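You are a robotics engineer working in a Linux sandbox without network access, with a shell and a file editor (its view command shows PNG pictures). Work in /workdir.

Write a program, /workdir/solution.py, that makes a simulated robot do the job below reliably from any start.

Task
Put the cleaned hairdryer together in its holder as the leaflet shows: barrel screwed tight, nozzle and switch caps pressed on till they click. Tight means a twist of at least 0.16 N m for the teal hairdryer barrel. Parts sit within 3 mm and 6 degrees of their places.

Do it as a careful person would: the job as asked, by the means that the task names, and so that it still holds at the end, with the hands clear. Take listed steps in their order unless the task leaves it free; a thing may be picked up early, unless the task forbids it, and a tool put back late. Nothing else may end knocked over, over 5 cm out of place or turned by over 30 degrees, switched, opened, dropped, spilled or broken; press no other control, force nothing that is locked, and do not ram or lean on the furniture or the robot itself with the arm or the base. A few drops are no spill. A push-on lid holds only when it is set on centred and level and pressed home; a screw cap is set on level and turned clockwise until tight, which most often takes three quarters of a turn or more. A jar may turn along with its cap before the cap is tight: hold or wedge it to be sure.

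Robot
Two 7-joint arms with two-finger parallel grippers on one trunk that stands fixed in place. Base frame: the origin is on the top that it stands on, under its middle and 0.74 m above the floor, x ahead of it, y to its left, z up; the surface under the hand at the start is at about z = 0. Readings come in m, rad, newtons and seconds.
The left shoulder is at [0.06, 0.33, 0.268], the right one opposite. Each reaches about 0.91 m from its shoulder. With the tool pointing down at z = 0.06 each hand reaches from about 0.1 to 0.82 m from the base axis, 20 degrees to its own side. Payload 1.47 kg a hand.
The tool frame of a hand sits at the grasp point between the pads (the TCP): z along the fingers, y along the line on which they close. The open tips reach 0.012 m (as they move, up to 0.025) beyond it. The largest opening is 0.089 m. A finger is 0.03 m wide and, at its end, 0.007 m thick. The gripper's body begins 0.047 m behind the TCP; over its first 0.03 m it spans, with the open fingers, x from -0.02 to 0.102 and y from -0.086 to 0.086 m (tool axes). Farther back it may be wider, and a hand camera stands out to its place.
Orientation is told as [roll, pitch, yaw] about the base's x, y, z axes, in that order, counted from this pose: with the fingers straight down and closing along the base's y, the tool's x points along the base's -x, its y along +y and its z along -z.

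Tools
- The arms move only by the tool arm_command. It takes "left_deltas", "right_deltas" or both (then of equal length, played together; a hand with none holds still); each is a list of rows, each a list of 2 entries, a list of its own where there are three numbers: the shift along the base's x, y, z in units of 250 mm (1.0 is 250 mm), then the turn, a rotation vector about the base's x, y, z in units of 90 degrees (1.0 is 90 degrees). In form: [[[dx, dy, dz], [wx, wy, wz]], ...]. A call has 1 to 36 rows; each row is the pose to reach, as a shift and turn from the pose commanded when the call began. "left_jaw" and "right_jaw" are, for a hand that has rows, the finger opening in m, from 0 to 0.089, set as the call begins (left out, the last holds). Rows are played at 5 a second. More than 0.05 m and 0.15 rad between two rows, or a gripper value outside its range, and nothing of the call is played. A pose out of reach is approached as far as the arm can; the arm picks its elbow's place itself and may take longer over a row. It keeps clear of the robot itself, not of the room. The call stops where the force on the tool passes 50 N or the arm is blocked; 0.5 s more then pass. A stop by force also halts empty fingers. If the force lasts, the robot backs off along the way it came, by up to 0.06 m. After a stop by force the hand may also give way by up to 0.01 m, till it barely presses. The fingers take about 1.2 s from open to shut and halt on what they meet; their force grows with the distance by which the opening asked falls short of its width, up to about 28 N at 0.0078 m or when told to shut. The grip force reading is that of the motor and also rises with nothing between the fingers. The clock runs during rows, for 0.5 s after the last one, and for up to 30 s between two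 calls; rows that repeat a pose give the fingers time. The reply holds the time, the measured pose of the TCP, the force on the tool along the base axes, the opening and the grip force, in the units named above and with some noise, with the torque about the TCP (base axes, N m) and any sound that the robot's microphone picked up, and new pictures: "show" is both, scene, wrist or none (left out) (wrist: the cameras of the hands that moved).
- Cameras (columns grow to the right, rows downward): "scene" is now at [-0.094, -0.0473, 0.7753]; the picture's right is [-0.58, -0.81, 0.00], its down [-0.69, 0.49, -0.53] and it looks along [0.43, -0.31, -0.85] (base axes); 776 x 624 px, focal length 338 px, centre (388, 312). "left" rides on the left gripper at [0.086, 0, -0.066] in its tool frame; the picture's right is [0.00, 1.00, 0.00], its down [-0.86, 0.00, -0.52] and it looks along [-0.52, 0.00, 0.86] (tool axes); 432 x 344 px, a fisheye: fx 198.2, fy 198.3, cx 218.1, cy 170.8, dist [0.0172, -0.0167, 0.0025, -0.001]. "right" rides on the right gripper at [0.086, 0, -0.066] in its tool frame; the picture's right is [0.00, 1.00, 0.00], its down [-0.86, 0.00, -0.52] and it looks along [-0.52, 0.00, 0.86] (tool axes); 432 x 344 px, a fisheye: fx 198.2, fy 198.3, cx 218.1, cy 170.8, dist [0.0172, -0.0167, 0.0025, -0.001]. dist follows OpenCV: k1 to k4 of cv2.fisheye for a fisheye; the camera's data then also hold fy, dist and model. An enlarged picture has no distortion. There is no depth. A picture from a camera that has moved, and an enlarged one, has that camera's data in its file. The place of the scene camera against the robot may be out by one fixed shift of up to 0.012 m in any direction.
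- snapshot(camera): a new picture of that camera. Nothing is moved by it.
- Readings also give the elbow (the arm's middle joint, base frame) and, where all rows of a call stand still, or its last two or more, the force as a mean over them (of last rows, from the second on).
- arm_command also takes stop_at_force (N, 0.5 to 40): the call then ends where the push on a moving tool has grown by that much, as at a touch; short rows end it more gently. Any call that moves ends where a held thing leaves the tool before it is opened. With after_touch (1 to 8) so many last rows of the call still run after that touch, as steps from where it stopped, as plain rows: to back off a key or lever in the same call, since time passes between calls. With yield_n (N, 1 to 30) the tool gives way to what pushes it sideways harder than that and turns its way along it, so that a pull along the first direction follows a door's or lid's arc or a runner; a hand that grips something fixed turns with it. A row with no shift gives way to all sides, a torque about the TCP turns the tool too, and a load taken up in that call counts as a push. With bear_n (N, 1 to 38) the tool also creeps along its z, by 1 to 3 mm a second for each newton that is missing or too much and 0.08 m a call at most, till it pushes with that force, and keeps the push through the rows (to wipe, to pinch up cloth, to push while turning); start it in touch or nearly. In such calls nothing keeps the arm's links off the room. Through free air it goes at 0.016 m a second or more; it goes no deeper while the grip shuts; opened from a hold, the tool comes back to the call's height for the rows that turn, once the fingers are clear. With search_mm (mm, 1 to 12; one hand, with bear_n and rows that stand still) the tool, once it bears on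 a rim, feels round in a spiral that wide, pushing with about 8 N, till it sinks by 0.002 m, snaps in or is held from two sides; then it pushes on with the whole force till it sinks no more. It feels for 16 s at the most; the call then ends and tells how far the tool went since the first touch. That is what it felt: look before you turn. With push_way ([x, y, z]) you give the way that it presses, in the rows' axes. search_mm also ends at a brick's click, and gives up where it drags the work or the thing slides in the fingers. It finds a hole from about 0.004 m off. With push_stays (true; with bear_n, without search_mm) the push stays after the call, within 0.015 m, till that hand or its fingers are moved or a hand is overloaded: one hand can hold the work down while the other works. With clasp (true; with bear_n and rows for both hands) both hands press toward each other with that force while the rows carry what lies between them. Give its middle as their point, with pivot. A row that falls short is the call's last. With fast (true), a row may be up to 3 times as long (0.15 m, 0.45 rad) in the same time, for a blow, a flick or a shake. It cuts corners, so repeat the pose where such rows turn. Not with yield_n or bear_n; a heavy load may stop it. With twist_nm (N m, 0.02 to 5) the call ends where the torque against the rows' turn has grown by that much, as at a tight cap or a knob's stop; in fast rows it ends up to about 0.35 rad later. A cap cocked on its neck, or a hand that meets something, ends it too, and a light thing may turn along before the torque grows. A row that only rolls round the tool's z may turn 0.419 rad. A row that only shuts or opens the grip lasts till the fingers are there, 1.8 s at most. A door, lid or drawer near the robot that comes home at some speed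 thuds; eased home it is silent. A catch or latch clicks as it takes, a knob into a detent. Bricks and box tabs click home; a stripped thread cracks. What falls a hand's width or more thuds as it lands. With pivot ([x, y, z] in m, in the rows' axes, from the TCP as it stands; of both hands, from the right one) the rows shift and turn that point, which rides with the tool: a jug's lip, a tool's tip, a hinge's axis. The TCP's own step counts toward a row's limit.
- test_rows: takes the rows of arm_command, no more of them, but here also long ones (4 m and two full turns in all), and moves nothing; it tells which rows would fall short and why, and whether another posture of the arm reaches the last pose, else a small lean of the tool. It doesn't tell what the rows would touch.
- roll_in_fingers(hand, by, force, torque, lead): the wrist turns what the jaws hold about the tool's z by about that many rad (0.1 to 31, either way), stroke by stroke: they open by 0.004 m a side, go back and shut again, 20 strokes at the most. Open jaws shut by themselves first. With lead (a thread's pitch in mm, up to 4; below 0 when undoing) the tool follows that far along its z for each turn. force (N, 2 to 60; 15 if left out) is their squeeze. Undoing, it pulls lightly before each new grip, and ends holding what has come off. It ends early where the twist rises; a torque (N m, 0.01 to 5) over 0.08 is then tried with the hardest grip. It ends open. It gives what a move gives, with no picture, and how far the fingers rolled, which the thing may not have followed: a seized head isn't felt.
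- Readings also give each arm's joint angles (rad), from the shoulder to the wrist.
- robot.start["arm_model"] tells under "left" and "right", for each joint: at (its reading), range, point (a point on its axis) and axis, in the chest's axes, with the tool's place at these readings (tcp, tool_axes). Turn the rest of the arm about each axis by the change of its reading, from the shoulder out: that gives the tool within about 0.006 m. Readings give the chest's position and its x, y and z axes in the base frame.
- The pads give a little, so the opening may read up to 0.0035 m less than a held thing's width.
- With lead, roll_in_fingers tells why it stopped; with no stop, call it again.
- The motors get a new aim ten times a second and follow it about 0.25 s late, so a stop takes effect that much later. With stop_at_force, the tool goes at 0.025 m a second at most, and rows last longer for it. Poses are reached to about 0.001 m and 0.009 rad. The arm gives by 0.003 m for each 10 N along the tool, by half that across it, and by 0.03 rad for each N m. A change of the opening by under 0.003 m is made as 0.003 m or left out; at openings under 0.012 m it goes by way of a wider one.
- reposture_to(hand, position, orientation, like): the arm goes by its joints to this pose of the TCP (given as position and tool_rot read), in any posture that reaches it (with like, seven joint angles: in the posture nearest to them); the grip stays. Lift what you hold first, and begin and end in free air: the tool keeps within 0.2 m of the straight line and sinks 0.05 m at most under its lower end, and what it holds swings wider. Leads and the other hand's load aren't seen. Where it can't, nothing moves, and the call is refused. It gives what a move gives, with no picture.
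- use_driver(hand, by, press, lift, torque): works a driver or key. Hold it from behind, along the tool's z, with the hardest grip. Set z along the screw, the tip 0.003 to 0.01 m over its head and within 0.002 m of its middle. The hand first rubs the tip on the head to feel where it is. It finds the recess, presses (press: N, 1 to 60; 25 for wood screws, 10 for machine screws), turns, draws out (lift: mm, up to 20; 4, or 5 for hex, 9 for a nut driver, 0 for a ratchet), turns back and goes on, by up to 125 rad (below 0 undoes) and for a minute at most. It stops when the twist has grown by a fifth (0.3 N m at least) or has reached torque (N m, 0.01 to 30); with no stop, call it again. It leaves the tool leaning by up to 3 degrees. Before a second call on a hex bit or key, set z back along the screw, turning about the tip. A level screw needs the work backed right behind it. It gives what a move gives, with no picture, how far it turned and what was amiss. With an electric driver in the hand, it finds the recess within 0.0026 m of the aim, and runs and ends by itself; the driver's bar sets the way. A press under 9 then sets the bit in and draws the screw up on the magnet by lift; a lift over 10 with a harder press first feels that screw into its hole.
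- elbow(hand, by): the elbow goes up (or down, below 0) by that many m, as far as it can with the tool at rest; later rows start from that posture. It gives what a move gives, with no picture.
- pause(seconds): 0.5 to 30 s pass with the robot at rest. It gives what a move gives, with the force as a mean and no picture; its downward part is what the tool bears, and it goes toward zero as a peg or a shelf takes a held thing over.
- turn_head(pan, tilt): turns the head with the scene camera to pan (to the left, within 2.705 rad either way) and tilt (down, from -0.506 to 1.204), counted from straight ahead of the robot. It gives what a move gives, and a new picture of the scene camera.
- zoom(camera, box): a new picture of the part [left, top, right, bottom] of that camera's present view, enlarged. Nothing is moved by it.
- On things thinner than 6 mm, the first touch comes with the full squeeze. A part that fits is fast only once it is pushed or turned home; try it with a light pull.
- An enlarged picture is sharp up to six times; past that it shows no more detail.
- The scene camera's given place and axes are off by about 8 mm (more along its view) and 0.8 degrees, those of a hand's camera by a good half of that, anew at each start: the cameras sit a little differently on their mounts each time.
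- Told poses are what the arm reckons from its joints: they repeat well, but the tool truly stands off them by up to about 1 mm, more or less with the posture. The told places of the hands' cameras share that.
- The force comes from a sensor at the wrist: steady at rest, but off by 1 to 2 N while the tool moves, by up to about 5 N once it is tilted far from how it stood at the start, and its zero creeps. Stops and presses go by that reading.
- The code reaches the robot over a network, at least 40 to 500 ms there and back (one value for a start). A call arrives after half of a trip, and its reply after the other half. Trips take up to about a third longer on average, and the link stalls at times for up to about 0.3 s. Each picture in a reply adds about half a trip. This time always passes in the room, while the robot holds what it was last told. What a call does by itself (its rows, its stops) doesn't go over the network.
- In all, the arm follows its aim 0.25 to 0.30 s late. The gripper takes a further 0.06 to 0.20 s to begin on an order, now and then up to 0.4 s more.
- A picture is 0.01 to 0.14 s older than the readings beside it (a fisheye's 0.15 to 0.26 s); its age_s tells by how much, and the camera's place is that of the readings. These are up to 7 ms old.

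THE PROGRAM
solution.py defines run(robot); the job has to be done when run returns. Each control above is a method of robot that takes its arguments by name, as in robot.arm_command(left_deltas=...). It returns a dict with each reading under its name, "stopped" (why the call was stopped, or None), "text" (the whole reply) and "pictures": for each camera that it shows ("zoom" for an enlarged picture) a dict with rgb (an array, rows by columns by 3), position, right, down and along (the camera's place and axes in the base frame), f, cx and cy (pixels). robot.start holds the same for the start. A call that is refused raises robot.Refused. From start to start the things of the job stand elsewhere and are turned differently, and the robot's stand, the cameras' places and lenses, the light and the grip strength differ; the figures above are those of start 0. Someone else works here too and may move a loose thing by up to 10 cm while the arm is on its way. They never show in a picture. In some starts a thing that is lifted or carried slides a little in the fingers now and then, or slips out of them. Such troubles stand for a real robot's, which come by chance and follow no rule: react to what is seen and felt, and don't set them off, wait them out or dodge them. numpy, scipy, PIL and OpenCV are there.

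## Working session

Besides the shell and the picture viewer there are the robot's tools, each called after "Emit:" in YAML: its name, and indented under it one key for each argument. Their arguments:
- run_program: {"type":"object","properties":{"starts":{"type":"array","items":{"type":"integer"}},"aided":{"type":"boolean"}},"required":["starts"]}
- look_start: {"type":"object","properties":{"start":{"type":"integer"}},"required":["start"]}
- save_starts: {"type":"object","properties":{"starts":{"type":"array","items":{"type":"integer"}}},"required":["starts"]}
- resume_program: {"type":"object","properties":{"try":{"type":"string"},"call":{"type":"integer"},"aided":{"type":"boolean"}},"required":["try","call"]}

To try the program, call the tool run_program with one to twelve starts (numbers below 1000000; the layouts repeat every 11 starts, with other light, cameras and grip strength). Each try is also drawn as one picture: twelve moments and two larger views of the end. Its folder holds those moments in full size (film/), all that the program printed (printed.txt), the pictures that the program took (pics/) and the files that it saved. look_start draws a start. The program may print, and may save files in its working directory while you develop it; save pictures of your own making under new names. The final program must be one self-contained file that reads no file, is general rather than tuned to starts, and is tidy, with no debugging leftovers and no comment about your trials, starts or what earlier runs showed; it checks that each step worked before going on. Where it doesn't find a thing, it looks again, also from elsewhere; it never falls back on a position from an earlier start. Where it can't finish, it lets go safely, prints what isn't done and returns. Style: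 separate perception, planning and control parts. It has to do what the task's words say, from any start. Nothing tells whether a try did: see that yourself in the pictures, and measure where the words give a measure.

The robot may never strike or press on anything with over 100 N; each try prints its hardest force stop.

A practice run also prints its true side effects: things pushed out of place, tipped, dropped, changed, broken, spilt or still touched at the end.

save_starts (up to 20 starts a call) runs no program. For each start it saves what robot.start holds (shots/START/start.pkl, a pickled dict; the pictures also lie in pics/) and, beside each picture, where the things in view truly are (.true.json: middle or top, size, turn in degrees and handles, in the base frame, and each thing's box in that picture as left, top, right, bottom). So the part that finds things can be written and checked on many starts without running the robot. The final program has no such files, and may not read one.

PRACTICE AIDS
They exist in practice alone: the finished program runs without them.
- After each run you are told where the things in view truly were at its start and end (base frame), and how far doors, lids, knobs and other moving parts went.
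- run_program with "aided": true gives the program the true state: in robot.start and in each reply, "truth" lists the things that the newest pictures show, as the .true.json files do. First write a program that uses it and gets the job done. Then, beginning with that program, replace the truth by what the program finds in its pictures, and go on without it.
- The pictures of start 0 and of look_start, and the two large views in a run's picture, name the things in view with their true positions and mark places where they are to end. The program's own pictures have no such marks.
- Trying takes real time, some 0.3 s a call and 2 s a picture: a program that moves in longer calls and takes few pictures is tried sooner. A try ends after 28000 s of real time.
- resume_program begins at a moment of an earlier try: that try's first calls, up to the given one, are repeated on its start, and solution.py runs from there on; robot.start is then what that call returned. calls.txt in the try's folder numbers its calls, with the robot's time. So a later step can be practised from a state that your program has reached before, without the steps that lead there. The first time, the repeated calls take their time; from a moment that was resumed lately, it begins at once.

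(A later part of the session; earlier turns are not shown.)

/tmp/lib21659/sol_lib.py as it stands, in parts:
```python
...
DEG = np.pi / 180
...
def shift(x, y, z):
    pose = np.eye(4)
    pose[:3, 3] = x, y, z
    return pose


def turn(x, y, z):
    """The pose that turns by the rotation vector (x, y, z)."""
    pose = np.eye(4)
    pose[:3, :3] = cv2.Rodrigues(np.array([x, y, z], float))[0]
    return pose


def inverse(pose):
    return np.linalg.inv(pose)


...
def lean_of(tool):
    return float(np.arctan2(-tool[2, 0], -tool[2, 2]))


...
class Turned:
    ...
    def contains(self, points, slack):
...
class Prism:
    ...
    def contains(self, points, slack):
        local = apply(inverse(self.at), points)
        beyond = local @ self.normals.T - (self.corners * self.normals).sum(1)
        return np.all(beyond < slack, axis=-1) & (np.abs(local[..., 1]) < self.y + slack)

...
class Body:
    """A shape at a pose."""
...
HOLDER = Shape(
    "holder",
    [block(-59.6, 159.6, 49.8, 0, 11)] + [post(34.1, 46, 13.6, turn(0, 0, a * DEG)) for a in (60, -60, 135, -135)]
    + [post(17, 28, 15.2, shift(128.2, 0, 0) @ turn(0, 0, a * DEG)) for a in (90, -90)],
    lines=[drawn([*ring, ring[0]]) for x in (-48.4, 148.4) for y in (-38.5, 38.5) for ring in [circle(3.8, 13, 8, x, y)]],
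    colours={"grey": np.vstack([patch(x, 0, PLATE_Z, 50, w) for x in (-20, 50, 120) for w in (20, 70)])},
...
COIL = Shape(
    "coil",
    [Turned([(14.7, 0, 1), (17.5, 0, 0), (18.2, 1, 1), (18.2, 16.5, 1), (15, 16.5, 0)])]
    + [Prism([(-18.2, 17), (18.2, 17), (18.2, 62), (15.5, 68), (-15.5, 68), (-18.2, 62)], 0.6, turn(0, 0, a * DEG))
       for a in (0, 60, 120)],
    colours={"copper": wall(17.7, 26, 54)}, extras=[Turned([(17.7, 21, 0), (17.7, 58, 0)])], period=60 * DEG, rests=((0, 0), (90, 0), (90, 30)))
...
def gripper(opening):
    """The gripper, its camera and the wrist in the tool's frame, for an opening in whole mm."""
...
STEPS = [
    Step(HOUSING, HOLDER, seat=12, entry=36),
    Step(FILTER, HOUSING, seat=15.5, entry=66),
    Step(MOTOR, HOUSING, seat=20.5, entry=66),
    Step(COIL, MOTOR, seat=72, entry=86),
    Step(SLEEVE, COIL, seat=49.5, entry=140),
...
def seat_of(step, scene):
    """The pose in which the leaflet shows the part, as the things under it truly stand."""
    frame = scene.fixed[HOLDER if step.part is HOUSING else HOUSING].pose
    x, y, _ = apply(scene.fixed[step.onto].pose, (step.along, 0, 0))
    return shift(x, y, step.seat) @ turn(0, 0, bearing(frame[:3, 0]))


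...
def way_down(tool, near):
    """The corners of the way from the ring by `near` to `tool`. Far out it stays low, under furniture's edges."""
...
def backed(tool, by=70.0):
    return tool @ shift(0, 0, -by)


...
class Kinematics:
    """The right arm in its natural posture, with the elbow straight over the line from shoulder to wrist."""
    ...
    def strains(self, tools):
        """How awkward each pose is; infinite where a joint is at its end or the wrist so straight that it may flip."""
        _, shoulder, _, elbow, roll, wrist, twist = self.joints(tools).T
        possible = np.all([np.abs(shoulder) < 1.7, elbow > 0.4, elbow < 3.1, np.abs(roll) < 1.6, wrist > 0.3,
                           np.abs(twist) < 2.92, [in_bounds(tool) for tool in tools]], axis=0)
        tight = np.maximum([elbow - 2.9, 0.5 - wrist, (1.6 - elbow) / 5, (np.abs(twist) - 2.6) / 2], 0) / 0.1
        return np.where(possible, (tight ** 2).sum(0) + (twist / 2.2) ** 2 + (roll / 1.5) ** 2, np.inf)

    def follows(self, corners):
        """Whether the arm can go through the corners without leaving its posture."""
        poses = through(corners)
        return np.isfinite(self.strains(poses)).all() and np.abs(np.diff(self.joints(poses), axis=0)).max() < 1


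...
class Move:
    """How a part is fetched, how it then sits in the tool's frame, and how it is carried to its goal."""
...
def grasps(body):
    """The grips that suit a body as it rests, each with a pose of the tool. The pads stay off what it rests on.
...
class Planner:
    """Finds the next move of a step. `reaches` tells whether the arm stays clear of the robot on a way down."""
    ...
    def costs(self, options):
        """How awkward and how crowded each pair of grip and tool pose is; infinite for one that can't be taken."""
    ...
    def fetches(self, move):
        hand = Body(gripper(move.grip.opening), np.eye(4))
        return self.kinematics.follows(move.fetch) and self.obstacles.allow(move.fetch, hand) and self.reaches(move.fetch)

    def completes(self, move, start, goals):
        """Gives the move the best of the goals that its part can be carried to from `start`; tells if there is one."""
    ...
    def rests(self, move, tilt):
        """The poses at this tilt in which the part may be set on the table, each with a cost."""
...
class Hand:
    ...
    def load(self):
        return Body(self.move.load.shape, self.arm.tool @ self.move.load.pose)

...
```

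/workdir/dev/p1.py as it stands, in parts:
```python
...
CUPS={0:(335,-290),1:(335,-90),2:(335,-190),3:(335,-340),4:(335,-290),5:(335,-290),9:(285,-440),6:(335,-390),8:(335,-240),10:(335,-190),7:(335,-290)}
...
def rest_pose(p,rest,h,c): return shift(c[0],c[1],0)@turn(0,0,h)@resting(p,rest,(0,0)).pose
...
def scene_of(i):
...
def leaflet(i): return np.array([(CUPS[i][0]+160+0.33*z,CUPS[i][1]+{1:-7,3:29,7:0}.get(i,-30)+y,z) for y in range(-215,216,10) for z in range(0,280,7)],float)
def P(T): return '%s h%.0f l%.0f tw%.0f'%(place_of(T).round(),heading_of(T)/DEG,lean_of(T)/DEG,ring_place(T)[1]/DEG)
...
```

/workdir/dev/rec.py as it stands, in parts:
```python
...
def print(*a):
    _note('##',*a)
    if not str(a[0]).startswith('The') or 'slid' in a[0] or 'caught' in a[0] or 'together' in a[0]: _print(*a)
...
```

Emit:
run_program:
  starts: [40,41,42,43,44,45]
  aided: true

```text
start 40: the program ran to its end; ended at 813 s after 486 calls; force stops 0; side effects: none; picture: runs/028_start40/film.png
truly, at the start (base frame, m): teal hairdryer housing middle [0.173, -0.171, 0.027], turned -169.0 degrees; white lint filter middle [0.409, -0.142, 0.011], turned -59.0 degrees; hairdryer fan motor middle [0.207, -0.28, 0.033], turned 138.0 degrees; copper heater coil middle [0.319, -0.176, 0.034], turned -39.0 degrees; beige mica sleeve middle [0.336, -0.554, 0.046], turned 162.0 degrees; steel front grille middle [0.433, -0.306, 0.008], turned -29.0 degrees; teal hairdryer barrel middle [0.203, -0.567, 0.028], turned 91.0 degrees; black hairdryer nozzle middle [0.242, -0.477, 0.031], turned 95.0 degrees; red switch cap middle [0.424, -0.217, 0.007], turned 106.0 degrees; blue switch cap middle [0.403, -0.037, 0.007], turned -102.0 degrees; desk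 bell middle [0.7, 0.05, 0.428], turned 90.0 degrees; pink gift box lid flap middle [0.315, 0.023, 0.002], turned to 0.0 degrees (shut 90.0, open 0.0); pink gift box left lid wing middle [0.421, 0.121, 0.002], turned to 0.0 degrees (shut 90.0, open 0.0); desk bell button middle [0.7, 0.05, 0.463], slid to -0.0 (shut 0.0, open 0.006); pink gift box lid middle [0.315, 0.124, 0.002], turned to 0.0 degrees (shut 90.0, open 0.0); leaflet middle [0.587, -0.29, 0.133], turned -91.0 degrees
truly, at the end (base frame, m): teal hairdryer housing middle [0.334, -0.352, 0.039], turned -90.0 degrees; white lint filter middle [0.335, -0.291, 0.026], turned -125.0 degrees; hairdryer fan motor middle [0.336, -0.29, 0.053], turned 138.0 degrees; copper heater coil middle [0.258, -0.066, 0.019], turned -120.0 degrees; beige mica sleeve middle [0.336, -0.554, 0.046], turned 162.0 degrees; steel front grille middle [0.433, -0.306, 0.008], turned -29.0 degrees; teal hairdryer barrel middle [0.203, -0.567, 0.028], turned 91.0 degrees; black hairdryer nozzle middle [0.242, -0.477, 0.031], turned 95.0 degrees; red switch cap middle [0.424, -0.217, 0.007], turned 106.0 degrees; blue switch cap middle [0.403, -0.037, 0.007], turned -102.0 degrees; pink gift box inner wall middle [0.315, 0.508, 0.002], turned to -0.0 degrees (shut 90.0, open 0.0); pink gift box wall top middle [0.315, 0.481, 0.002], turned to -0.0 degrees (shut 90.0, open 0.0); pink gift box front wall middle [0.315, 0.453, 0.002], turned to -0.0 degrees (shut 90.0, open 0.0); pink gift box right side middle [0.199, 0.342, 0.002], turned to 0.0 degrees (shut 90.0, open 0.0); pink gift box middle [0.315, 0.342, 0.002], turned -180.0 degrees; pink gift box left front ear middle [0.431, 0.454, 0.002], turned to -0.0 degrees (shut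 90.0, open 0.0)
truly, parts that move: pink gift box lid flap turns from 90 (shut) to 0 (open) degrees: 0 at the start, 0 to 0 on the way, 0 at the end; pink gift box left lid wing turns from 90 (shut) to 0 (open) degrees: 0 at the start, 0 to 0 on the way, 0 at the end; desk bell button slides from 0 (shut) to 6 (open) mm: -0 at the start, -0 to -0 on the way, -0 at the end; pink gift box lid turns from 90 (shut) to 0 (open) degrees: 0 at the start, 0 to 0 on the way, 0 at the end; pink gift box right front ear turns from 90 (shut) to 0 (open) degrees: -0 at the start, -0 to -0 on the way, -0 at the end; pink gift box inner wall turns from 90 (shut) to 0 (open) degrees: -0 at the start, -0 to -0 on the way, -0 at the end; pink gift box wall top turns from 90 (shut) to 0 (open) degrees: -0 at the start, -0 to -0 on the way, -0 at the end; pink gift box front wall turns from 90 (shut) to 0 (open) degrees: -0 at the start, -0 to -0 on the way, -0 at the end
INJECT filter 10 16 [ 335. -291.   99.]
Setback: dropped.
LOCATED filter (([ 395., -153.,   10.]), 0, 0) TRUTH (([ 394., -152.,   11.]), 0, -111.0)
INJECT coil 9 14 [ 336. -291.  140.]
Setback: dropped.
LOCATED coil (([452., -80.,  18.]), 90, 129) TRUTH (([451., -80.,  19.]), 90, -140.0)
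Stopped: the coil did not get into its place in 12 moves.
Not done: coil, sleeve, barrel, grille, nozzle, red cap, blue cap.
cpu 113 s, calls 486

start 41: the program ran to its end; ended at 1036 s after 584 calls; force stops 0; side effects: dryer barrel is still touched; picture: runs/028_start41/film.png
truly, at the start (base frame, m): teal hairdryer housing middle [0.365, -0.074, 0.027], turned 169.0 degrees; white lint filter middle [0.432, -0.288, 0.011], turned -9.0 degrees; hairdryer fan motor middle [0.219, -0.043, 0.033], turned -88.0 degrees; copper heater coil middle [0.45, 0.046, 0.034], turned -176.0 degrees; beige mica sleeve middle [0.326, -0.46, 0.046], turned -130.0 degrees; steel front grille middle [0.43, -0.188, 0.008], turned -10.0 degrees; teal hairdryer barrel middle [0.35, -0.546, 0.028], turned 82.0 degrees; black hairdryer nozzle middle [0.175, -0.523, 0.031], turned 136.0 degrees; red switch cap middle [0.198, -0.201, 0.007], turned -117.0 degrees; blue switch cap middle [0.138, -0.243, 0.007], turned 86.0 degrees; pink gift box lid flap middle [0.315, 0.073, 0.002], turned to 0.0 degrees (shut 90.0, open 0.0); leaflet middle [0.591, -0.274, 0.133], turned -91.0 degrees; pink gift box left lid wing middle [0.421, 0.171, 0.002], turned to 0.0 degrees (shut 90.0, open 0.0); pink gift box lid middle [0.315, 0.174, 0.002], turned to 0.0 degrees (shut 90.0, open 0.0); snake plant middle [0.7, -0.62, 0.575], turned 90.0 degrees; empty tissue box middle [0.71, -0.25, 0.441], turned 94.0 degrees
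truly, at the end (base frame, m): teal hairdryer housing middle [0.335, -0.3, 0.039], turned -90.0 degrees; white lint filter middle [0.334, -0.239, 0.026], turned 34.0 degrees; hairdryer fan motor middle [0.334, -0.239, 0.053], turned -30.0 degrees; copper heater coil middle [0.333, -0.239, 0.106], turned 152.0 degrees; beige mica sleeve middle [0.332, -0.24, 0.095], turned -25.0 degrees; steel front grille middle [0.43, -0.188, 0.008], turned -10.0 degrees; teal hairdryer barrel middle [0.06, -0.628, 0.215], turned -90.0 degrees; black hairdryer nozzle middle [0.175, -0.523, 0.031], turned 136.0 degrees; red switch cap middle [0.198, -0.201, 0.007], turned -117.0 degrees; blue switch cap middle [0.138, -0.243, 0.007], turned 86.0 degrees; pink gift box right front ear middle [0.199, 0.504, 0.002], turned to -0.0 degrees (shut 90.0, open 0.0); pink gift box inner wall middle [0.315, 0.558, 0.002], turned to 0.0 degrees (shut 90.0, open 0.0); pink gift box wall top middle [0.315, 0.531, 0.002], turned to 0.0 degrees (shut 90.0, open 0.0); pink gift box front wall middle [0.315, 0.503, 0.002], turned to -0.0 degrees (shut 90.0, open 0.0); pink gift box right side middle [0.199, 0.392, 0.002], turned to -0.0 degrees (shut 90.0, open 0.0); pink gift box middle [0.315, 0.392, 0.002], turned -180.0 degrees
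truly, parts that move: pink gift box lid flap turns from 90 (shut) to 0 (open) degrees: 0 at the start, 0 to 0 on the way, 0 at the end; pink gift box left lid wing turns from 90 (shut) to 0 (open) degrees: 0 at the start, 0 to 0 on the way, 0 at the end; pink gift box lid turns from 90 (shut) to 0 (open) degrees: 0 at the start, 0 to 0 on the way, 0 at the end; pink gift box right front ear turns from 90 (shut) to 0 (open) degrees: -0 at the start, -0 to -0 on the way, -0 at the end; pink gift box inner wall turns from 90 (shut) to 0 (open) degrees: -0 at the start, -0 to -0 on the way, 0 at the end; pink gift box wall top turns from 90 (shut) to 0 (open) degrees: -0 at the start, -0 to -0 on the way, 0 at the end; pink gift box front wall turns from 90 (shut) to 0 (open) degrees: -0 at the start, -0 to -0 on the way, -0 at the end; pink gift box right side turns from 90 (shut) to 0 (open) degrees: 0 at the start, 0 to 0 on the way, -0 at the end
INJECT housing 9 25 [ 329. -183.   84.]
Setback: dropped.
LOCATED housing (([ 315., -124.,   27.]), 0, 0) TRUTH (([ 316., -125.,   27.]), 0, 177.0)
INJECT filter 5 13 [ 361. -267.   97.]
Setback: dropped.
LOCATED filter (([ 412., -288.,   10.]), 0, 0) TRUTH (([ 412., -288.,   11.]), 0, 18.0)
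INJECT motor 14 18 [ 338. -238.  112.]
Setback: dropped.
LOCATED motor (([ 335., -239.,   55.]), 1, -156) TRUTH (([311.,  18.,  23.]), 110, 37.0)
Setback: moved from its place: motor.
LOCATED motor (([311.,  18.,  23.]), 109, -52) TRUTH (([311.,  18.,  23.]), 110, 37.0)
INJECT coil 8 22 [ 306. -124.   56.]
Setback: dropped.
LOCATED coil (([332., -66.,  34.]), 0, 0) TRUTH (([332., -67.,  34.]), 0, 154.0)
The sleeve has caught 39.0 mm too high.
INJECT barrel 5 38 [ 285. -557.   75.]
Setback: dropped.
LOCATED barrel None TRUTH (([   0., -674.,  219.]), 22, -100.0)
Stopped: the barrel is nowhere to be seen.
Not done: barrel, grille, nozzle, red cap, blue cap.
cpu 277 s, calls 584

start 42: the program ran to its end; ended at 2286 s after 1019 calls; force stops 0; side effects: none; picture: runs/028_start42/film.png
truly, at the start (base frame, m): teal hairdryer housing middle [0.183, -0.619, 0.027], turned -85.0 degrees; white lint filter middle [0.137, -0.431, 0.011], turned 72.0 degrees; hairdryer fan motor middle [0.203, -0.24, 0.033], turned 45.0 degrees; copper heater coil middle [0.379, -0.282, 0.034], turned 129.0 degrees; beige mica sleeve middle [0.029, -0.565, 0.046], turned 37.0 degrees; steel front grille middle [0.245, -0.33, 0.008], turned -133.0 degrees; teal hairdryer barrel middle [0.218, -0.793, 0.028], turned 147.0 degrees; black hairdryer nozzle middle [0.368, -0.73, 0.031], turned 97.0 degrees; red switch cap middle [0.081, -0.157, 0.007], turned 118.0 degrees; blue switch cap middle [0.394, -0.45, 0.007], turned 89.0 degrees; pink gift box left lid wing middle [0.371, -0.029, 0.002], turned to 0.0 degrees (shut 90.0, open 0.0); desk bell middle [0.65, -0.1, 0.428], turned 90.0 degrees; pink gift box left back ear middle [0.381, 0.081, 0.002],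 turned to 0.0 degrees (shut 90.0, open 0.0); pink gift box lid middle [0.265, -0.026, 0.002], turned to 0.0 degrees (shut 90.0, open 0.0); leaflet middle [0.542, 0.19, 0.133], turned -90.0 degrees; pink gift box lid flap middle [0.265, -0.127, 0.002], turned to 0.0 degrees (shut 90.0, open 0.0)
truly, at the end (base frame, m): teal hairdryer housing middle [0.285, -0.502, 0.039], turned -90.0 degrees; hairdryer fan motor middle [0.286, -0.441, 0.053], turned -165.0 degrees; copper heater coil middle [0.287, -0.441, 0.106], turned 150.0 degrees; steel front grille middle [0.287, -0.443, 0.166], turned 169.0 degrees; teal hairdryer barrel middle [0.285, -0.441, 0.109], turned -35.0 degrees; black hairdryer nozzle middle [0.368, -0.73, 0.031], turned 97.0 degrees; red switch cap middle [0.081, -0.157, 0.007], turned 118.0 degrees; blue switch cap middle [0.414, -0.429, 0.007], turned 74.0 degrees; pink gift box inner wall middle [0.265, 0.358, 0.002], turned to 0.0 degrees (shut 90.0, open 0.0); pink gift box wall top middle [0.265, 0.331, 0.002], turned to 0.0 degrees (shut 90.0, open 0.0); pink gift box right front ear middle [0.149, 0.304, 0.002], turned to -0.0 degrees (shut 90.0, open 0.0); pink gift box front wall middle [0.265, 0.303, 0.002], turned to -0.0 degrees (shut 90.0, open 0.0)
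truly, parts that move: pink gift box left lid wing turns from 90 (shut) to 0 (open) degrees: 0 at the start, 0 to 0 on the way, -0 at the end; pink gift box left back ear turns from 90 (shut) to 0 (open) degrees: 0 at the start, 0 to 0 on the way, -0 at the end; pink gift box lid turns from 90 (shut) to 0 (open) degrees: 0 at the start, 0 to 0 on the way, 0 at the end; pink gift box lid flap turns from 90 (shut) to 0 (open) degrees: 0 at the start, 0 to 0 on the way, -0 at the end; pink gift box inner wall turns from 90 (shut) to 0 (open) degrees: -0 at the start, -0 to -0 on the way, 0 at the end; pink gift box wall top turns from 90 (shut) to 0 (open) degrees: -0 at the start, -0 to -0 on the way, 0 at the end; pink gift box right front ear turns from 90 (shut) to 0 (open) degrees: -0 at the start, -0 to -0 on the way, -0 at the end; pink gift box front wall turns from 90 (shut) to 0 (open) degrees: -0 at the start, -0 to -0 on the way, -0 at the end
  11.]), 0, 130.0)
INJECT motor 17 24 [ 294. -449.  125.]
Setback: dropped.
LOCATED motor (([ 380., -514.,   32.]), 0, 0) TRUTH (([ 380., -514.,   33.]), 0, 150.0)
Setback: moved from its place: blue cap.
INJECT coil 5 16 [ 347. -374.  112.]
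Setback: dropped.
LOCATED coil (([ 361., -340.,   34.]), 0, 0) TRUTH (([ 361., -340.,   34.]), 0, 121.0)
INJECT barrel 31 57 [ 366. -254.   75.]
Setback: dropped.
LOCATED barrel (([ 412., -241.,   29.]), 96, -12) TRUTH (([ 412., -241.,   29.]), 96, -107.0)
Setback: the barrel is not where it was.
LOCATED barrel (([ 310., -191.,   29.]), 96, -58) TRUTH (([ 310., -191.,   30.]), 97, -163.0)
The barrel has slid by 2.3 mm and 0 degrees in the fingers.
INJECT grille 24 28 [ 285. -440.  182.]
Setback: dropped.
LOCATED grille (([ 430., -390.,   22.]), 90, -180) TRUTH (([ 287., -443.,  166.]), 19, 169.0)
Setback: the grille can't be taken hold of where it is.
LOCATED grille (([ 431., -390.,   22.]), 90, -179) TRUTH (([ 287., -443.,  166.]), 19, 169.0)
Setback: the grille can't be taken hold of where it is.
LOCATED grille (([ 433., -480.,   22.]), 90, 174) TRUTH (([ 287., -443.,  166.]), 19, 169.0)
Setback: the grille can't be taken hold of where it is.
LOCATED grille (([ 572., -752.,    8.]), 180, 0) TRUTH (([ 287., -443.,  166.]), 19, 169.0)
Setback: the grille can't be taken hold of where it is.
LOCATED grille (([465., -18.,  22.]), 90, 95) TRUTH (([ 287., -443.,  166.]), 19, 169.0)
Setback: the grille can't be taken hold of where it is.
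LOCATED grille (([465., -18.,  22.]), 90, 95) TRUTH (([ 287., -443.,  166.]), 19, 169.0)
Setback: the grille can't be taken hold of where it is.
LOCATED grille (([465., -18.,  22.]), 90, 95) TRUTH (([ 287., -443.,  166.]), 19, 169.0)
Setback: the grille can't be taken hold of where it is.
LOCATED grille (([ 431., -396.,   22.]), 90, -180) TRUTH (([ 287., -443.,  166.]), 19, 169.0)
Setback: the grille can't be taken hold of where it is.
LOCATED grille (([ 431., -388.,   22.]), 90, 178) TRUTH (([ 287., -443.,  166.]), 19, 169.0)
Setback: the grille can't be taken hold of where it is.
LOCATED grille (([465., -17.,  22.]), 90, 93) TRUTH (([ 287., -443.,  166.]), 19, 169.0)
Setback: the grille can't be taken hold of where it is.
LOCATED grille (([465., -18.,  22.]), 90, 95) TRUTH (([ 287., -443.,  166.]), 19, 169.0)
Setback: the grille can't be taken hold of where it is.
Stopped: the grille did not get into its place in 12 moves.
Not done: grille, nozzle, red cap, blue cap.
cpu 586 s, calls 1019

start 43: the program ran to its end; ended at 1844 s after 880 calls; force stops 0; side effects: none; picture: runs/028_start43/film.png
truly, at the start (base frame, m): teal hairdryer housing middle [0.224, -0.232, 0.027], turned -80.0 degrees; white lint filter middle [0.406, 0.014, 0.011], turned -175.0 degrees; hairdryer fan motor middle [0.171, -0.013, 0.033], turned -169.0 degrees; copper heater coil middle [0.432, -0.296, 0.034], turned -178.0 degrees; beige mica sleeve middle [0.389, -0.089, 0.046], turned 168.0 degrees; steel front grille middle [0.357, -0.408, 0.008], turned -48.0 degrees; teal hairdryer barrel middle [0.398, -0.53, 0.028], turned -39.0 degrees; black hairdryer nozzle middle [0.207, -0.528, 0.031], turned -77.0 degrees; red switch cap middle [0.127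, -0.244, 0.007], turned -15.0 degrees; blue switch cap middle [0.262, -0.445, 0.007], turned -172.0 degrees; leaflet middle [0.592, -0.22, 0.133], turned -90.0 degrees; pink gift box lid flap middle [0.315, 0.123, 0.002], turned to 0.0 degrees (shut 90.0, open 0.0); empty tissue box middle [0.71, -0.2, 0.441], turned 94.0 degrees; pink gift box left lid wing middle [0.421, 0.221, 0.002], turned to 0.0 degrees (shut 90.0, open 0.0); snake plant middle [0.7, -0.57, 0.575], turned 90.0 degrees; desk bell middle [0.7, 0.15, 0.428], turned 90.0 degrees
truly, at the end (base frame, m): teal hairdryer housing middle [0.336, -0.251, 0.039], turned -90.0 degrees; white lint filter middle [0.323, -0.166, 0.077], turned 175.0 degrees; hairdryer fan motor middle [0.171, -0.013, 0.033], turned -169.0 degrees; copper heater coil middle [0.432, -0.296, 0.034], turned -178.0 degrees; beige mica sleeve middle [0.389, -0.089, 0.046], turned 168.0 degrees; steel front grille middle [0.357, -0.408, 0.008], turned -48.0 degrees; teal hairdryer barrel middle [0.398, -0.53, 0.028], turned -39.0 degrees; black hairdryer nozzle middle [0.207, -0.528, 0.031], turned -77.0 degrees; red switch cap middle [0.127, -0.244, 0.007], turned -15.0 degrees; blue switch cap middle [0.262, -0.445, 0.007], turned -172.0 degrees; pink gift box front wall middle [0.315, 0.553, 0.002], turned to -0.0 degrees (shut 90.0, open 0.0); pink gift box middle [0.315, 0.442, 0.002], turned -180.0 degrees; pink gift box right back ear middle [0.199, 0.331, 0.002], turned to 0.0 degrees (shut 90.0, open 0.0); pink gift box left front ear middle [0.431, 0.554, 0.002], turned to -0.0 degrees (shut 90.0, open 0.0); pink gift box back wall middle [0.315, 0.33, 0.002], turned to -0.0 degrees (shut 90.0, open 0.0); pink gift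 box left side middle [0.431, 0.442, 0.002], turned to 0.0 degrees (shut 90.0, open 0.0)
truly, parts that move: pink gift box lid flap turns from 90 (shut) to 0 (open) degrees: 0 at the start, 0 to 0 on the way, 0 at the end; pink gift box left lid wing turns from 90 (shut) to 0 (open) degrees: 0 at the start, 0 to 0 on the way, 0 at the end; pink gift box right side turns from 90 (shut) to 0 (open) degrees: 0 at the start, 0 to 0 on the way, 0 at the end; pink gift box front wall turns from 90 (shut) to 0 (open) degrees: -0 at the start, -0 to -0 on the way, -0 at the end; pink gift box right back ear turns from 90 (shut) to 0 (open) degrees: 0 at the start, 0 to 0 on the way, 0 at the end; pink gift box left front ear turns from 90 (shut) to 0 (open) degrees: -0 at the start, -0 to -0 on the way, -0 at the end; pink gift box back wall turns from 90 (shut) to 0 (open) degrees: -0 at the start, -0 to -0 on the way, -0 at the end; pink gift box right lid wing turns from 90 (shut) to 0 (open) degrees: 0 at the start, 0 to 0 on the way, 0 at the end
INJECT filter 18 22 [ 337. -190.   91.]
Setback: dropped.
LOCATED filter (([ 336., -190.,   26.]), 1, 99) TRUTH (([ 328., -168.,   77.]), 0, 173.0)
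Setback: moved from its place: filter.
LOCATED filter (([ 337., -190.,   25.]), 1, 146) TRUTH (([ 323., -166.,   77.]), 2, 173.0)
Setback: moved from its place: filter.
LOCATED filter (([-126., -228.,   12.]), 140, -1) TRUTH (([ 323., -166.,   77.]), 0, 175.0)
Setback: moved from its place: filter.
LOCATED filter (([ -97., -152.,   12.]), 140, -1) TRUTH (([ 323., -166.,   77.]), 0, 175.0)
Setback: the filter can't be taken hold of where it is.
LOCATED filter (([ -97., -135.,   12.]), 140, -2) TRUTH (([ 323., -166.,   77.]), 0, 175.0)
Setback: the filter can't be taken hold of where it is.
LOCATED filter (([ -97., -157.,   12.]), 140, -1) TRUTH (([ 323., -166.,   77.]), 0, 175.0)
Setback: the filter can't be taken hold of where it is.
LOCATED filter (([-167., -365.,   12.]), 141, -79) TRUTH (([ 323., -166.,   77.]), 0, 175.0)
Setback: moved from its place: filter.
LOCATED filter (([ -97., -157.,   12.]), 140, 0) TRUTH (([ 323., -166.,   77.]), 0, 175.0)
Setback: the filter can't be taken hold of where it is.
LOCATED filter (([ -96., -162.,   12.]), 140, 0) TRUTH (([ 323., -166.,   77.]), 0, 175.0)
Setback: the filter can't be taken hold of where it is.
LOCATED filter (([ -96., -135.,   12.]), 140, -1) TRUTH (([ 323., -166.,   77.]), 0, 175.0)
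Setback: the filter can't be taken hold of where it is.
LOCATED filter (([-167., -365.,   12.]), 140, -85) TRUTH (([ 323., -166.,   77.]), 0, 175.0)
Setback: moved from its place: filter.
Stopped: the filter did not get into its place in 12 moves.
Not done: filter, motor, coil, sleeve, barrel, grille, nozzle, red cap, blue cap.
cpu 1090 s, calls 880

start 44: the program ran to its end; ended at 2157 s after 1410 calls; force stops 0; side effects: none; picture: runs/028_start44/film.png
truly, at the start (base frame, m): teal hairdryer housing middle [0.176, -0.325, 0.027], turned -98.0 degrees; white lint filter middle [0.18, -0.168, 0.011], turned 49.0 degrees; hairdryer fan motor middle [0.345, -0.118, 0.033], turned -163.0 degrees; copper heater coil middle [0.453, -0.355, 0.034], turned -171.0 degrees; beige mica sleeve middle [0.411, -0.547, 0.046], turned -21.0 degrees; steel front grille middle [0.427, -0.431, 0.008], turned 95.0 degrees; teal hairdryer barrel middle [0.274, -0.56, 0.028], turned -47.0 degrees; black hairdryer nozzle middle [0.142, -0.588, 0.031], turned 167.0 degrees; red switch cap middle [0.255, -0.193, 0.007], turned 127.0 degrees; blue switch cap middle [0.084, -0.427, 0.007], turned 148.0 degrees; pink gift box lid flap middle [0.315, 0.023, 0.002], turned to 0.0 degrees (shut 90.0, open 0.0); pink gift box left lid wing middle [0.421, 0.121, 0.002], turned to 0.0 degrees (shut 90.0, open 0.0); pink gift box lid middle [0.315, 0.124, 0.002], turned to 0.0 degrees (shut 90.0, open 0.0); leaflet middle [0.592, -0.32, 0.133], turned -90.0 degrees; empty tissue box middle [0.71, -0.3, 0.441], turned 94.0 degrees; pink gift box right lid wing middle [0.209, 0.121, 0.002], turned to 0.0 degrees (shut 90.0, open 0.0)
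truly, at the end (base frame, m): teal hairdryer housing middle [0.335, -0.35, 0.039], turned -90.0 degrees; white lint filter middle [0.336, -0.289, 0.026], turned 52.0 degrees; hairdryer fan motor middle [0.335, -0.29, 0.053], turned -176.0 degrees; copper heater coil middle [0.335, -0.29, 0.106], turned 30.0 degrees; beige mica sleeve middle [0.398, -0.455, 0.028], turned 46.0 degrees; steel front grille middle [0.429, -0.43, 0.008], turned 95.0 degrees; teal hairdryer barrel middle [0.274, -0.56, 0.028], turned -47.0 degrees; black hairdryer nozzle middle [0.142, -0.588, 0.031], turned 167.0 degrees; red switch cap middle [0.237, -0.161, 0.007], turned 140.0 degrees; blue switch cap middle [0.084, -0.427, 0.007], turned 148.0 degrees; pink gift box right front ear middle [0.199, 0.454, 0.002], turned to -0.0 degrees (shut 90.0, open 0.0); pink gift box inner wall middle [0.315, 0.508, 0.002], turned to -0.0 degrees (shut 90.0, open 0.0); pink gift box wall top middle [0.315, 0.481, 0.002], turned to -0.0 degrees (shut 90.0, open 0.0); pink gift box front wall middle [0.315, 0.453, 0.002], turned to -0.0 degrees (shut 90.0, open 0.0); pink gift box right side middle [0.199, 0.342, 0.002], turned to 0.0 degrees (shut 90.0, open 0.0); pink gift box middle [0.315, 0.342, 0.002], turned -180.0 degrees
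truly, parts that move: pink gift box lid flap turns from 90 (shut) to 0 (open) degrees: 0 at the start, 0 to 0 on the way, 0 at the end; pink gift box left lid wing turns from 90 (shut) to 0 (open) degrees: 0 at the start, 0 to 0 on the way, 0 at the end; pink gift box lid turns from 90 (shut) to 0 (open) degrees: 0 at the start, 0 to 0 on the way, 0 at the end; pink gift box right lid wing turns from 90 (shut) to 0 (open) degrees: 0 at the start, 0 to 0 on the way, 0 at the end; pink gift box right front ear turns from 90 (shut) to 0 (open) degrees: -0 at the start, -0 to -0 on the way, -0 at the end; pink gift box inner wall turns from 90 (shut) to 0 (open) degrees: -0 at the start, -0 to -0 on the way, -0 at the end; pink gift box wall top turns from 90 (shut) to 0 (open) degrees: -0 at the start, -0 to -0 on the way, -0 at the end; pink gift box front wall turns from 90 (shut) to 0 (open) degrees: -0 at the start, -0 to -0 on the way, -0 at the end
INJECT housing 10 20 [ 315. -280.  104.]
Setback: dropped.
LOCATED housing (([ 277., -186.,   27.]), 0, 0) TRUTH (([ 278., -186.,   27.]), 0, -169.0)
The housing has caught 15.9 mm too high.
Setback: moved from its place: red cap.
INJECT filter 5 18 [ 304. -184.   65.]
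Setback: dropped.
LOCATED filter (([ 268., -127.,   10.]), 0, 0) TRUTH (([ 268., -128.,   11.]), 0, 66.0)
INJECT coil 11 21 [ 354. -308.  140.]
Setback: dropped.
LOCATED coil (([ 424., -361.,   18.]), 90, -91) TRUTH (([ 424., -361.,   19.]), 90, -1.0)
INJECT sleeve 7 25 [ 346. -470.  115.]
Setback: dropped.
LOCATED sleeve (([-178., -790.,   21.]), 90, 90) TRUTH (([ 398., -455.,   28.]), 80, 46.0)
Setback: moved from its place: sleeve.
LOCATED sleeve (([-180., -789.,   21.]), 90, 88) TRUTH (([ 398., -455.,   28.]), 80, 46.0)
Setback: moved from its place: sleeve.
LOCATED sleeve (([-182., -790.,   21.]), 90, 90) TRUTH (([ 398., -455.,   28.]), 80, 46.0)
Setback: moved from its place: sleeve.
LOCATED sleeve (([-179., -790.,   21.]), 90, 92) TRUTH (([ 398., -455.,   28.]), 80, 46.0)
Setback: moved from its place: sleeve.
LOCATED sleeve (([-180., -790.,   21.]), 90, 88) TRUTH (([ 398., -455.,   28.]), 80, 46.0)
Setback: moved from its place: sleeve.
LOCATED sleeve (([-180., -790.,   21.]), 90, 92) TRUTH (([ 398., -455.,   28.]), 80, 46.0)
Setback: moved from its place: sleeve.
LOCATED sleeve (([-179., -789.,   21.]), 90, 90) TRUTH (([ 398., -455.,   28.]), 80, 46.0)
Setback: moved from its place: sleeve.
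LOCATED sleeve (([-180., -790.,   21.]), 90, 88) TRUTH (([ 398., -455.,   28.]), 80, 46.0)
Setback: moved from its place: sleeve.
LOCATED sleeve (([-180., -790.,   21.]), 90, 92) TRUTH (([ 398., -455.,   28.]), 80, 46.0)
Setback: moved from its place: sleeve.
LOCATED sleeve (([-182., -790.,   21.]), 90, 90) TRUTH (([ 398., -455.,   28.]), 80, 46.0)
Setback: moved from its place: sleeve.
LOCATED sleeve (([-179., -790.,   21.]), 90, 90) TRUTH (([ 398., -455.,   28.]), 80, 46.0)
Setback: moved from its place: sleeve.
Stopped: the sleeve did not get into its place in 12 moves.
Not done: sleeve, barrel, grille, nozzle, red cap, blue cap.
cpu 686 s, calls 1410

start 45: the program ran to its end; ended at 589 s after 365 calls; force stops 0; side effects: none; picture: runs/028_start45/film.png
truly, at the start (base frame, m): teal hairdryer housing middle [0.184, -0.118, 0.027], turned 84.0 degrees; white lint filter middle [0.183, 0.034, 0.011], turned 46.0 degrees; hairdryer fan motor middle [0.09, 0.05, 0.033], turned -105.0 degrees; copper heater coil middle [0.428, 0.091, 0.034], turned -71.0 degrees; beige mica sleeve middle [0.442, -0.237, 0.046], turned -10.0 degrees; steel front grille middle [0.442, -0.04, 0.008], turned 113.0 degrees; teal hairdryer barrel middle [0.36, -0.339, 0.028], turned 168.0 degrees; black hairdryer nozzle middle [0.242, -0.401, 0.031], turned -59.0 degrees; red switch cap middle [0.274, 0.1, 0.007], turned -94.0 degrees; blue switch cap middle [0.321, 0.15, 0.007], turned 134.0 degrees; empty tissue box middle [0.71, -0.1, 0.441], turned 94.0 degrees; leaflet middle [0.586, -0.097, 0.133], turned -90.0 degrees; snake plant middle [0.7, -0.47, 0.575], turned 90.0 degrees; pink gift box lid flap middle [0.315, 0.223, 0.002], turned to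 0.0 degrees (shut 90.0, open 0.0)
truly, at the end (base frame, m): teal hairdryer housing middle [0.336, -0.151, 0.039], turned -90.0 degrees; white lint filter middle [0.335, -0.089, 0.026], turned 39.0 degrees; hairdryer fan motor middle [0.335, -0.09, 0.053], turned -104.0 degrees; copper heater coil middle [0.335, -0.09, 0.106], turned -90.0 degrees; beige mica sleeve middle [0.474, -0.312, 0.021], turned -178.0 degrees; steel front grille middle [0.442, -0.04, 0.008], turned 113.0 degrees; teal hairdryer barrel middle [0.359, -0.339, 0.028], turned 168.0 degrees; black hairdryer nozzle middle [0.242, -0.401, 0.031], turned -59.0 degrees; red switch cap middle [0.274, 0.1, 0.007], turned -94.0 degrees; blue switch cap middle [0.321, 0.15, 0.007], turned 134.0 degrees; pink gift box right side middle [0.199, 0.542, 0.002], turned to 0.0 degrees (shut 90.0, open 0.0); pink gift box right front ear middle [0.199, 0.654, 0.002], turned to -0.0 degrees (shut 90.0, open 0.0); pink gift box middle [0.315, 0.542, 0.002], turned -180.0 degrees; pink gift box right back ear middle [0.199, 0.431, 0.002], turned to 0.0 degrees (shut 90.0, open 0.0); pink gift box front wall middle [0.315, 0.653, 0.002], turned to -0.0 degrees (shut 90.0, open 0.0); pink gift box wall top middle [0.315, 0.681, 0.002], turned to -0.0 degrees (shut 90.0, open 0.0)
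truly, parts that move: pink gift box lid flap turns from 90 (shut) to 0 (open) degrees: 0 at the start, 0 to 0 on the way, 0 at the end; pink gift box right side turns from 90 (shut) to 0 (open) degrees: 0 at the start, 0 to 0 on the way, 0 at the end; pink gift box right back ear turns from 90 (shut) to 0 (open) degrees: 0 at the start, 0 to 0 on the way, 0 at the end; pink gift box front wall turns from 90 (shut) to 0 (open) degrees: -0 at the start, -0 to -0 on the way, -0 at the end; pink gift box wall top turns from 90 (shut) to 0 (open) degrees: -0 at the start, -0 to -0 on the way, -0 at the end; pink gift box inner wall turns from 90 (shut) to 0 (open) degrees: -0 at the start, -0 to -0 on the way, -0 at the end; pink gift box right front ear turns from 90 (shut) to 0 (open) degrees: -0 at the start, -0 to -0 on the way, -0 at the end; pink gift box right lid wing turns from 90 (shut) to 0 (open) degrees: 0 at the start, 0 to 0 on the way, 0 at the end
INJECT filter 8 18 [266. -75.  99.]
Setback: dropped.
LOCATED filter (([226., -47.,  10.]), 0, 0) TRUTH (([226., -47.,  11.]), 0, 39.0)
INJECT sleeve 4 20 [ 367. -214.  118.]
Setback: dropped.
LOCATED sleeve (([ 476., -311.,   21.]), 90, -88) TRUTH (([ 474., -312.,   21.]), 90, -178.0)
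Setback: the sleeve can't be taken hold of where it is.
LOCATED sleeve (([ 475., -311.,   21.]), 90, -88) TRUTH (([ 474., -312.,   21.]), 90, -178.0)
Setback: the sleeve can't be taken hold of where it is.
LOCATED sleeve (([ 475., -311.,   21.]), 90, -88) TRUTH (([ 474., -312.,   21.]), 90, -178.0)
Setback: the sleeve can't be taken hold of where it is.
LOCATED sleeve (([ 476., -311.,   21.]), 90, -88) TRUTH (([ 474., -312.,   21.]), 90, -178.0)
Setback: the sleeve can't be taken hold of where it is.
LOCATED sleeve (([ 475., -311.,   21.]), 90, -88) TRUTH (([ 474., -312.,   21.]), 90, -178.0)
Setback: the sleeve can't be taken hold of where it is.
LOCATED sleeve (([ 476., -311.,   21.]), 90, -88) TRUTH (([ 474., -312.,   21.]), 90, -178.0)
Setback: the sleeve can't be taken hold of where it is.
LOCATED sleeve (([ 476., -311.,   21.]), 90, -88) TRUTH (([ 474., -312.,   21.]), 90, -178.0)
Setback: the sleeve can't be taken hold of where it is.
LOCATED sleeve (([ 475., -311.,   21.]), 90, -88) TRUTH (([ 474., -312.,   21.]), 90, -178.0)
Setback: the sleeve can't be taken hold of where it is.
LOCATED sleeve (([ 476., -311.,   21.]), 90, -88) TRUTH (([ 474., -312.,   21.]), 90, -178.0)
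Setback: the sleeve can't be taken hold of where it is.
LOCATED sleeve (([ 475., -311.,   21.]), 90, -88) TRUTH (([ 474., -312.,   21.]), 90, -178.0)
Setback: the sleeve can't be taken hold of where it is.
LOCATED sleeve (([ 475., -311.,   21.]), 90, 92) TRUTH (([ 474., -312.,   21.]), 90, -178.0)
Setback: the sleeve can't be taken hold of where it is.
Stopped: the sleeve did not get into its place in 12 moves.
Not done: sleeve, barrel, grille, nozzle, red cap, blue cap.
cpu 154 s, calls 365
```

```bash
cd /workdir
grep "PLAN coil\|test:" runs/028_start40/dev.txt | cut -c1-170 | awk '/test:/{n++;next} n{print "  ("n" failed tests)";n=0} {print}'; cat dev/p4.py
```

```text
173 PLAN coil ('[ 319. -177.   60.] h21 l-0 tw-9', '->', '[ 336. -291.  132.] h30 l-0 tw22', True) [-0.33 -0.76  0.35  2.51  0.24  1.36  0.52]
257 PLAN coil ('[447. -74.  33.] h-51 l-0 tw-85', '->', '[252. -62.  33.] h-30 l0 tw-84', False) [-1.21 -0.53 -0.3   2.4  -0.15  1.26  0.15]
278 PLAN coil ('[252. -62.  33.] h-30 l-0 tw-84', '->', '[252. -62.  33.] h-30 l-0 tw-84', False) [-0.   -0.73  0.73  2.37  0.47  1.39  1.02]
299 PLAN coil ('[252. -63.  33.] h-30 l-0 tw-84', '->', '[252. -62.  33.] h-30 l-0 tw-84', False) [-0.   -0.73  0.73  2.37  0.47  1.38  1.  ]
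320 PLAN coil ('[252. -62.  33.] h-30 l0 tw-84', '->', '[252. -62.  33.] h-30 l0 tw-84', False) [ 0.01 -0.72  0.73  2.37  0.46  1.38  1.01]
341 PLAN coil ('[251. -62.  33.] h-30 l-0 tw-84', '->', '[252. -62.  33.] h-30 l-0 tw-84', False) [ 0.05 -0.7   0.69  2.37  0.43  1.37  1.05]
362 PLAN coil ('[252. -62.  33.] h-30 l-0 tw-84', '->', '[252. -62.  33.] h-30 l-0 tw-84', False) [ 0.05 -0.7   0.7   2.37  0.43  1.36  1.05]
383 PLAN coil ('[252. -63.  33.] h-30 l-0 tw-84', '->', '[252. -62.  33.] h-30 l-0 tw-84', False) [ 0.06 -0.7   0.69  2.37  0.43  1.36  1.05]
404 PLAN coil ('[251. -62.  33.] h-30 l-0 tw-84', '->', '[252. -62.  33.] h-30 l-0 tw-84', False) [ 0.05 -0.7   0.7   2.37  0.44  1.37  1.05]
425 PLAN coil ('[252. -63.  33.] h-30 l-0 tw-84', '->', '[252. -62.  33.] h-30 l-0 tw-84', False) [ 0.08 -0.69  0.68  2.37  0.41  1.36  1.07]
446 PLAN coil ('[252. -62.  33.] h-30 l-0 tw-84', '->', '[252. -62.  33.] h-30 l-0 tw-84', False) [ 0.07 -0.69  0.69  2.37  0.42  1.37  1.06]
467 PLAN coil ('[252. -62.  33.] h-30 l-0 tw-84', '->', '[252. -62.  33.] h-30 l-0 tw-84', False) [ 0.07 -0.69  0.68  2.38  0.43  1.36  1.05]
# offline: can each part be got upright from each rest?
from p1 import *
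i=1; sc,T=scene_of(i); sc.fixed[HOLDER]=Body(HOLDER,shift(*CUPS[i],0)@turn(0,0,-np.pi/2)); sc.loose={}
K=Kinematics(pickle.load(open(f'/workdir/shots/{i}/start.pkl','rb')))
st=STEPS[int(sys.argv[1])]; sc.fixed[HOUSING]=Body(HOUSING,seat_of(STEPS[0],sc))
for s in STEPS[1:int(sys.argv[1])]: sc.fixed[s.part]=Body(s.part,seat_of(s,sc))
for rest in st.part.rests[1:]:
  for h in (0,90,180):
    sc.loose[st.part]=Body(st.part,rest_pose(st.part,rest,h*DEG,(380,-400))); out=[]; t=time.time()
    for n in range(5):
        m=Planner(sc,st,K,lambda w:True).next_move([])
        if not m: out.append('NONE'); break
        if m.seats: out.append('seat'); break
        tl=tilt_of(m.goal)/DEG; out.append('l%.0f>%.0f x%.0f tw%.0f>%.0f tilt%.0f'%(lean_of(m.fetch[-1])/DEG,lean_of(m.tool)/DEG,apply(m.load.pose,m.grip.point)[0],ring_place(m.fetch[-1])[1]/DEG,ring_place(m.tool)[1]/DEG,tl))
        r=(0,0) if tl<60 else min(st.part.rests,key=lambda r:abs(r[0]-tl))
        sc.loose[st.part]=Body(st.part,rest_pose(st.part,r,bearing(m.goal[:3,2]),Body(st.part,m.goal).middle))
    print(st.part.name,rest,h,' | '.join(out),'%.0fs'%(time.time()-t))
    if rest[0]==180: break
```

```bash
cd /workdir/dev && cat > t4.py <<'E'
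from p1 import *
i=7; sc,T=scene_of(i); sc.fixed[HOLDER]=Body(HOLDER,shift(*CUPS[i],0)@turn(0,0,-np.pi/2)); sc.boards=leaflet(i)
K=Kinematics(pickle.load(open(f'/workdir/shots/{i}/start.pkl','rb')))
for s in STEPS[:3]: sc.fixed[s.part]=Body(s.part,seat_of(s,sc)); del sc.loose[s.part]
for h in (150,-30):
  sc.loose[COIL]=b=Body(COIL,rest_pose(COIL,(90,0),h*DEG,(258,-66)))
  pl=Planner(sc,STEPS[3],K,lambda w:True); o=list(grasps(b)); print(h,np.array(pl.free_spots)[:,:2].round().tolist())
  for (g,t),c,s in zip(o,pl.costs(o),K.strains([t for _,t in o])):
    if not np.isfinite(s) or abs(lean_of(t))<0.4: continue
    hd=Body(gripper(g.opening),t); m=Move(g,way_down(t,backed(t)),Body(COIL,inverse(t)@b.pose))
    if np.isfinite(c): print(P(t),'%.1f %.1f'%(s,c),K.follows(m.fetch),pl.fetches(m),len(pl.rests(m,0)),pl.completes(m,t,pl.rests(m,0)),gripper(round(g.width+2)).contains(m.load.points).any())
E
python3 t4.py; grep "laid coil" ../runs/028_start40/dev.txt | tail -2
```

```text
150 [[259.0, -66.0], [269.0, -121.0], [293.0, -97.0], [238.0, -94.0]]
[246. -59.  32.] h150 l25 tw82 0.4 0.4 True True 0 False False
[238. -54.  30.] h150 l25 tw82 0.4 1.1 True True 0 False False
[253. -63.  36.] h150 l25 tw82 0.4 0.4 True True 0 False False
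[251. -62.  36.] h150 l35 tw82 0.4 3.4 True False 48 True False
[257. -65.  32.] h150 l-25 tw113 1.4 1.4 True True 0 False False
[249. -61.  36.] h150 l-25 tw112 1.4 1.4 True True 0 False False
[264. -70.  30.] h150 l-25 tw115 1.5 1.5 True True 0 False False
[259. -66.  31.] h150 l-35 tw119 1.7 1.7 True True 0 False False
[252. -62.  36.] h150 l-35 tw118 1.6 1.6 True True 0 False False
[266. -70.  31.] h150 l-35 tw120 1.7 1.7 True True 0 False False
[260. -67.  30.] h150 l-45 tw124 2.2 2.2 True True 0 False False
[254. -64.  36.] h150 l-45 tw123 2.1 2.1 True True 0 False False
[267. -71.  30.] h150 l-45 tw124 2.2 2.2 True True 0 False False
[262. -68.  28.] h150 l-55 tw127 2.9 2.9 True True 0 False False
[257. -65.  35.] h150 l-55 tw126 2.8 2.8 True True 0 False False
[257. -65.  32.] h-30 l25 tw-67 0.3 0.3 True True 0 False False
[264. -70.  30.] h-30 l25 tw-65 0.3 0.3 True True 0 False False
[249. -61.  36.] h-30 l25 tw-68 0.3 0.3 True True 0 False False
[259. -66.  31.] h-30 l35 tw-61 0.3 0.3 True True 0 False False
[266. -70.  31.] h-30 l35 tw-60 0.3 0.3 True True 0 False False
[252. -62.  36.] h-30 l35 tw-62 0.3 0.3 True True 0 False False
[254. -64.  36.] h-30 l45 tw-57 0.3 2.5 True True 0 False False
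[246. -59.  32.] h-30 l-25 tw-98 1.4 1.4 True True 0 False False
[253. -63.  36.] h-30 l-25 tw-98 1.4 1.4 True True 0 False False
[238. -54.  30.] h-30 l-25 tw-98 1.5 2.2 True True 0 False False
[251. -62.  36.] h-30 l-35 tw-98 1.7 4.7 True False 48 False False
-30 [[259.0, -66.0], [269.0, -121.0], [293.0, -97.0], [238.0, -94.0]]
[270. -73.  32.] h-30 l25 tw-64 0.3 0.3 True True 0 False False
[278. -78.  30.] h-30 l25 tw-63 0.3 0.3 True True 0 False False
[263. -69.  36.] h-30 l25 tw-66 0.3 0.3 True True 0 False False
[272. -74.  31.] h-30 l35 tw-59 0.3 0.3 True True 48 True False
[280. -78.  31.] h-30 l35 tw-58 0.3 0.3 True True 48 True False
[265. -70.  36.] h-30 l35 tw-60 0.3 0.3 True True 48 True False
[268. -72.  36.] h-30 l45 tw-55 0.3 2.5 True True 48 True False
[259. -67.  32.] h-30 l-25 tw-98 1.4 1.4 True True 0 False False
[267. -71.  36.] h-30 l-25 tw-98 1.4 1.4 True True 0 False False
[252. -62.  30.] h-30 l-25 tw-98 1.5 1.5 True True 0 False False
[257. -66.  31.] h-30 l-35 tw-98 1.7 3.2 True False 0 False False
[264. -70.  36.] h-30 l-35 tw-98 1.7 3.2 True False 0 False False
[250. -62.  31.] h-30 l-35 tw-98 1.7 4.7 True False 0 False False
[259. -67.  32.] h150 l25 tw82 0.4 0.4 True True 0 False False
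[252. -62.  30.] h150 l25 tw82 0.4 0.4 True True 0 False False
[267. -71.  36.] h150 l25 tw82 0.4 0.4 True True 0 False False
[257. -66.  31.] h150 l35 tw82 0.5 2.0 True False 0 False False
[250. -62.  31.] h150 l35 tw82 0.4 3.4 True False 0 False False
[264. -70.  36.] h150 l35 tw82 0.5 2.0 True False 0 False False
[270. -73.  32.] h150 l-25 tw116 1.4 1.4 True True 0 False False
[263. -69.  36.] h150 l-25 tw114 1.4 1.4 True True 0 False False
[278. -78.  30.] h150 l-25 tw117 1.5 1.5 True True 0 False False
[272. -74.  31.] h150 l-35 tw121 1.7 1.7 True True 48 False False
[265. -70.  36.] h150 l-35 tw120 1.6 1.6 True True 48 False False
[280. -78.  31.] h150 l-35 tw122 1.7 1.7 True True 48 True False
[274. -75.  30.] h150 l-45 tw125 2.2 2.2 True True 48 True False
[268. -72.  36.] h150 l-45 tw125 2.1 2.1 True True 48 True False
[280. -79.  30.] h150 l-45 tw126 2.2 2.2 True True 48 True False
[276. -76.  28.] h150 l-55 tw129 2.9 3.6 False False 48 True False
[271. -73.  35.] h150 l-55 tw128 2.8 2.8 False False 48 True False
472 laid coil 1 [258.98 -66.29  18.12] tilt 90 share 0.50 c 0.79
476 laid coil 1 [258.74 -66.66  18.12] tilt 90 share 0.62 c 0.72
```

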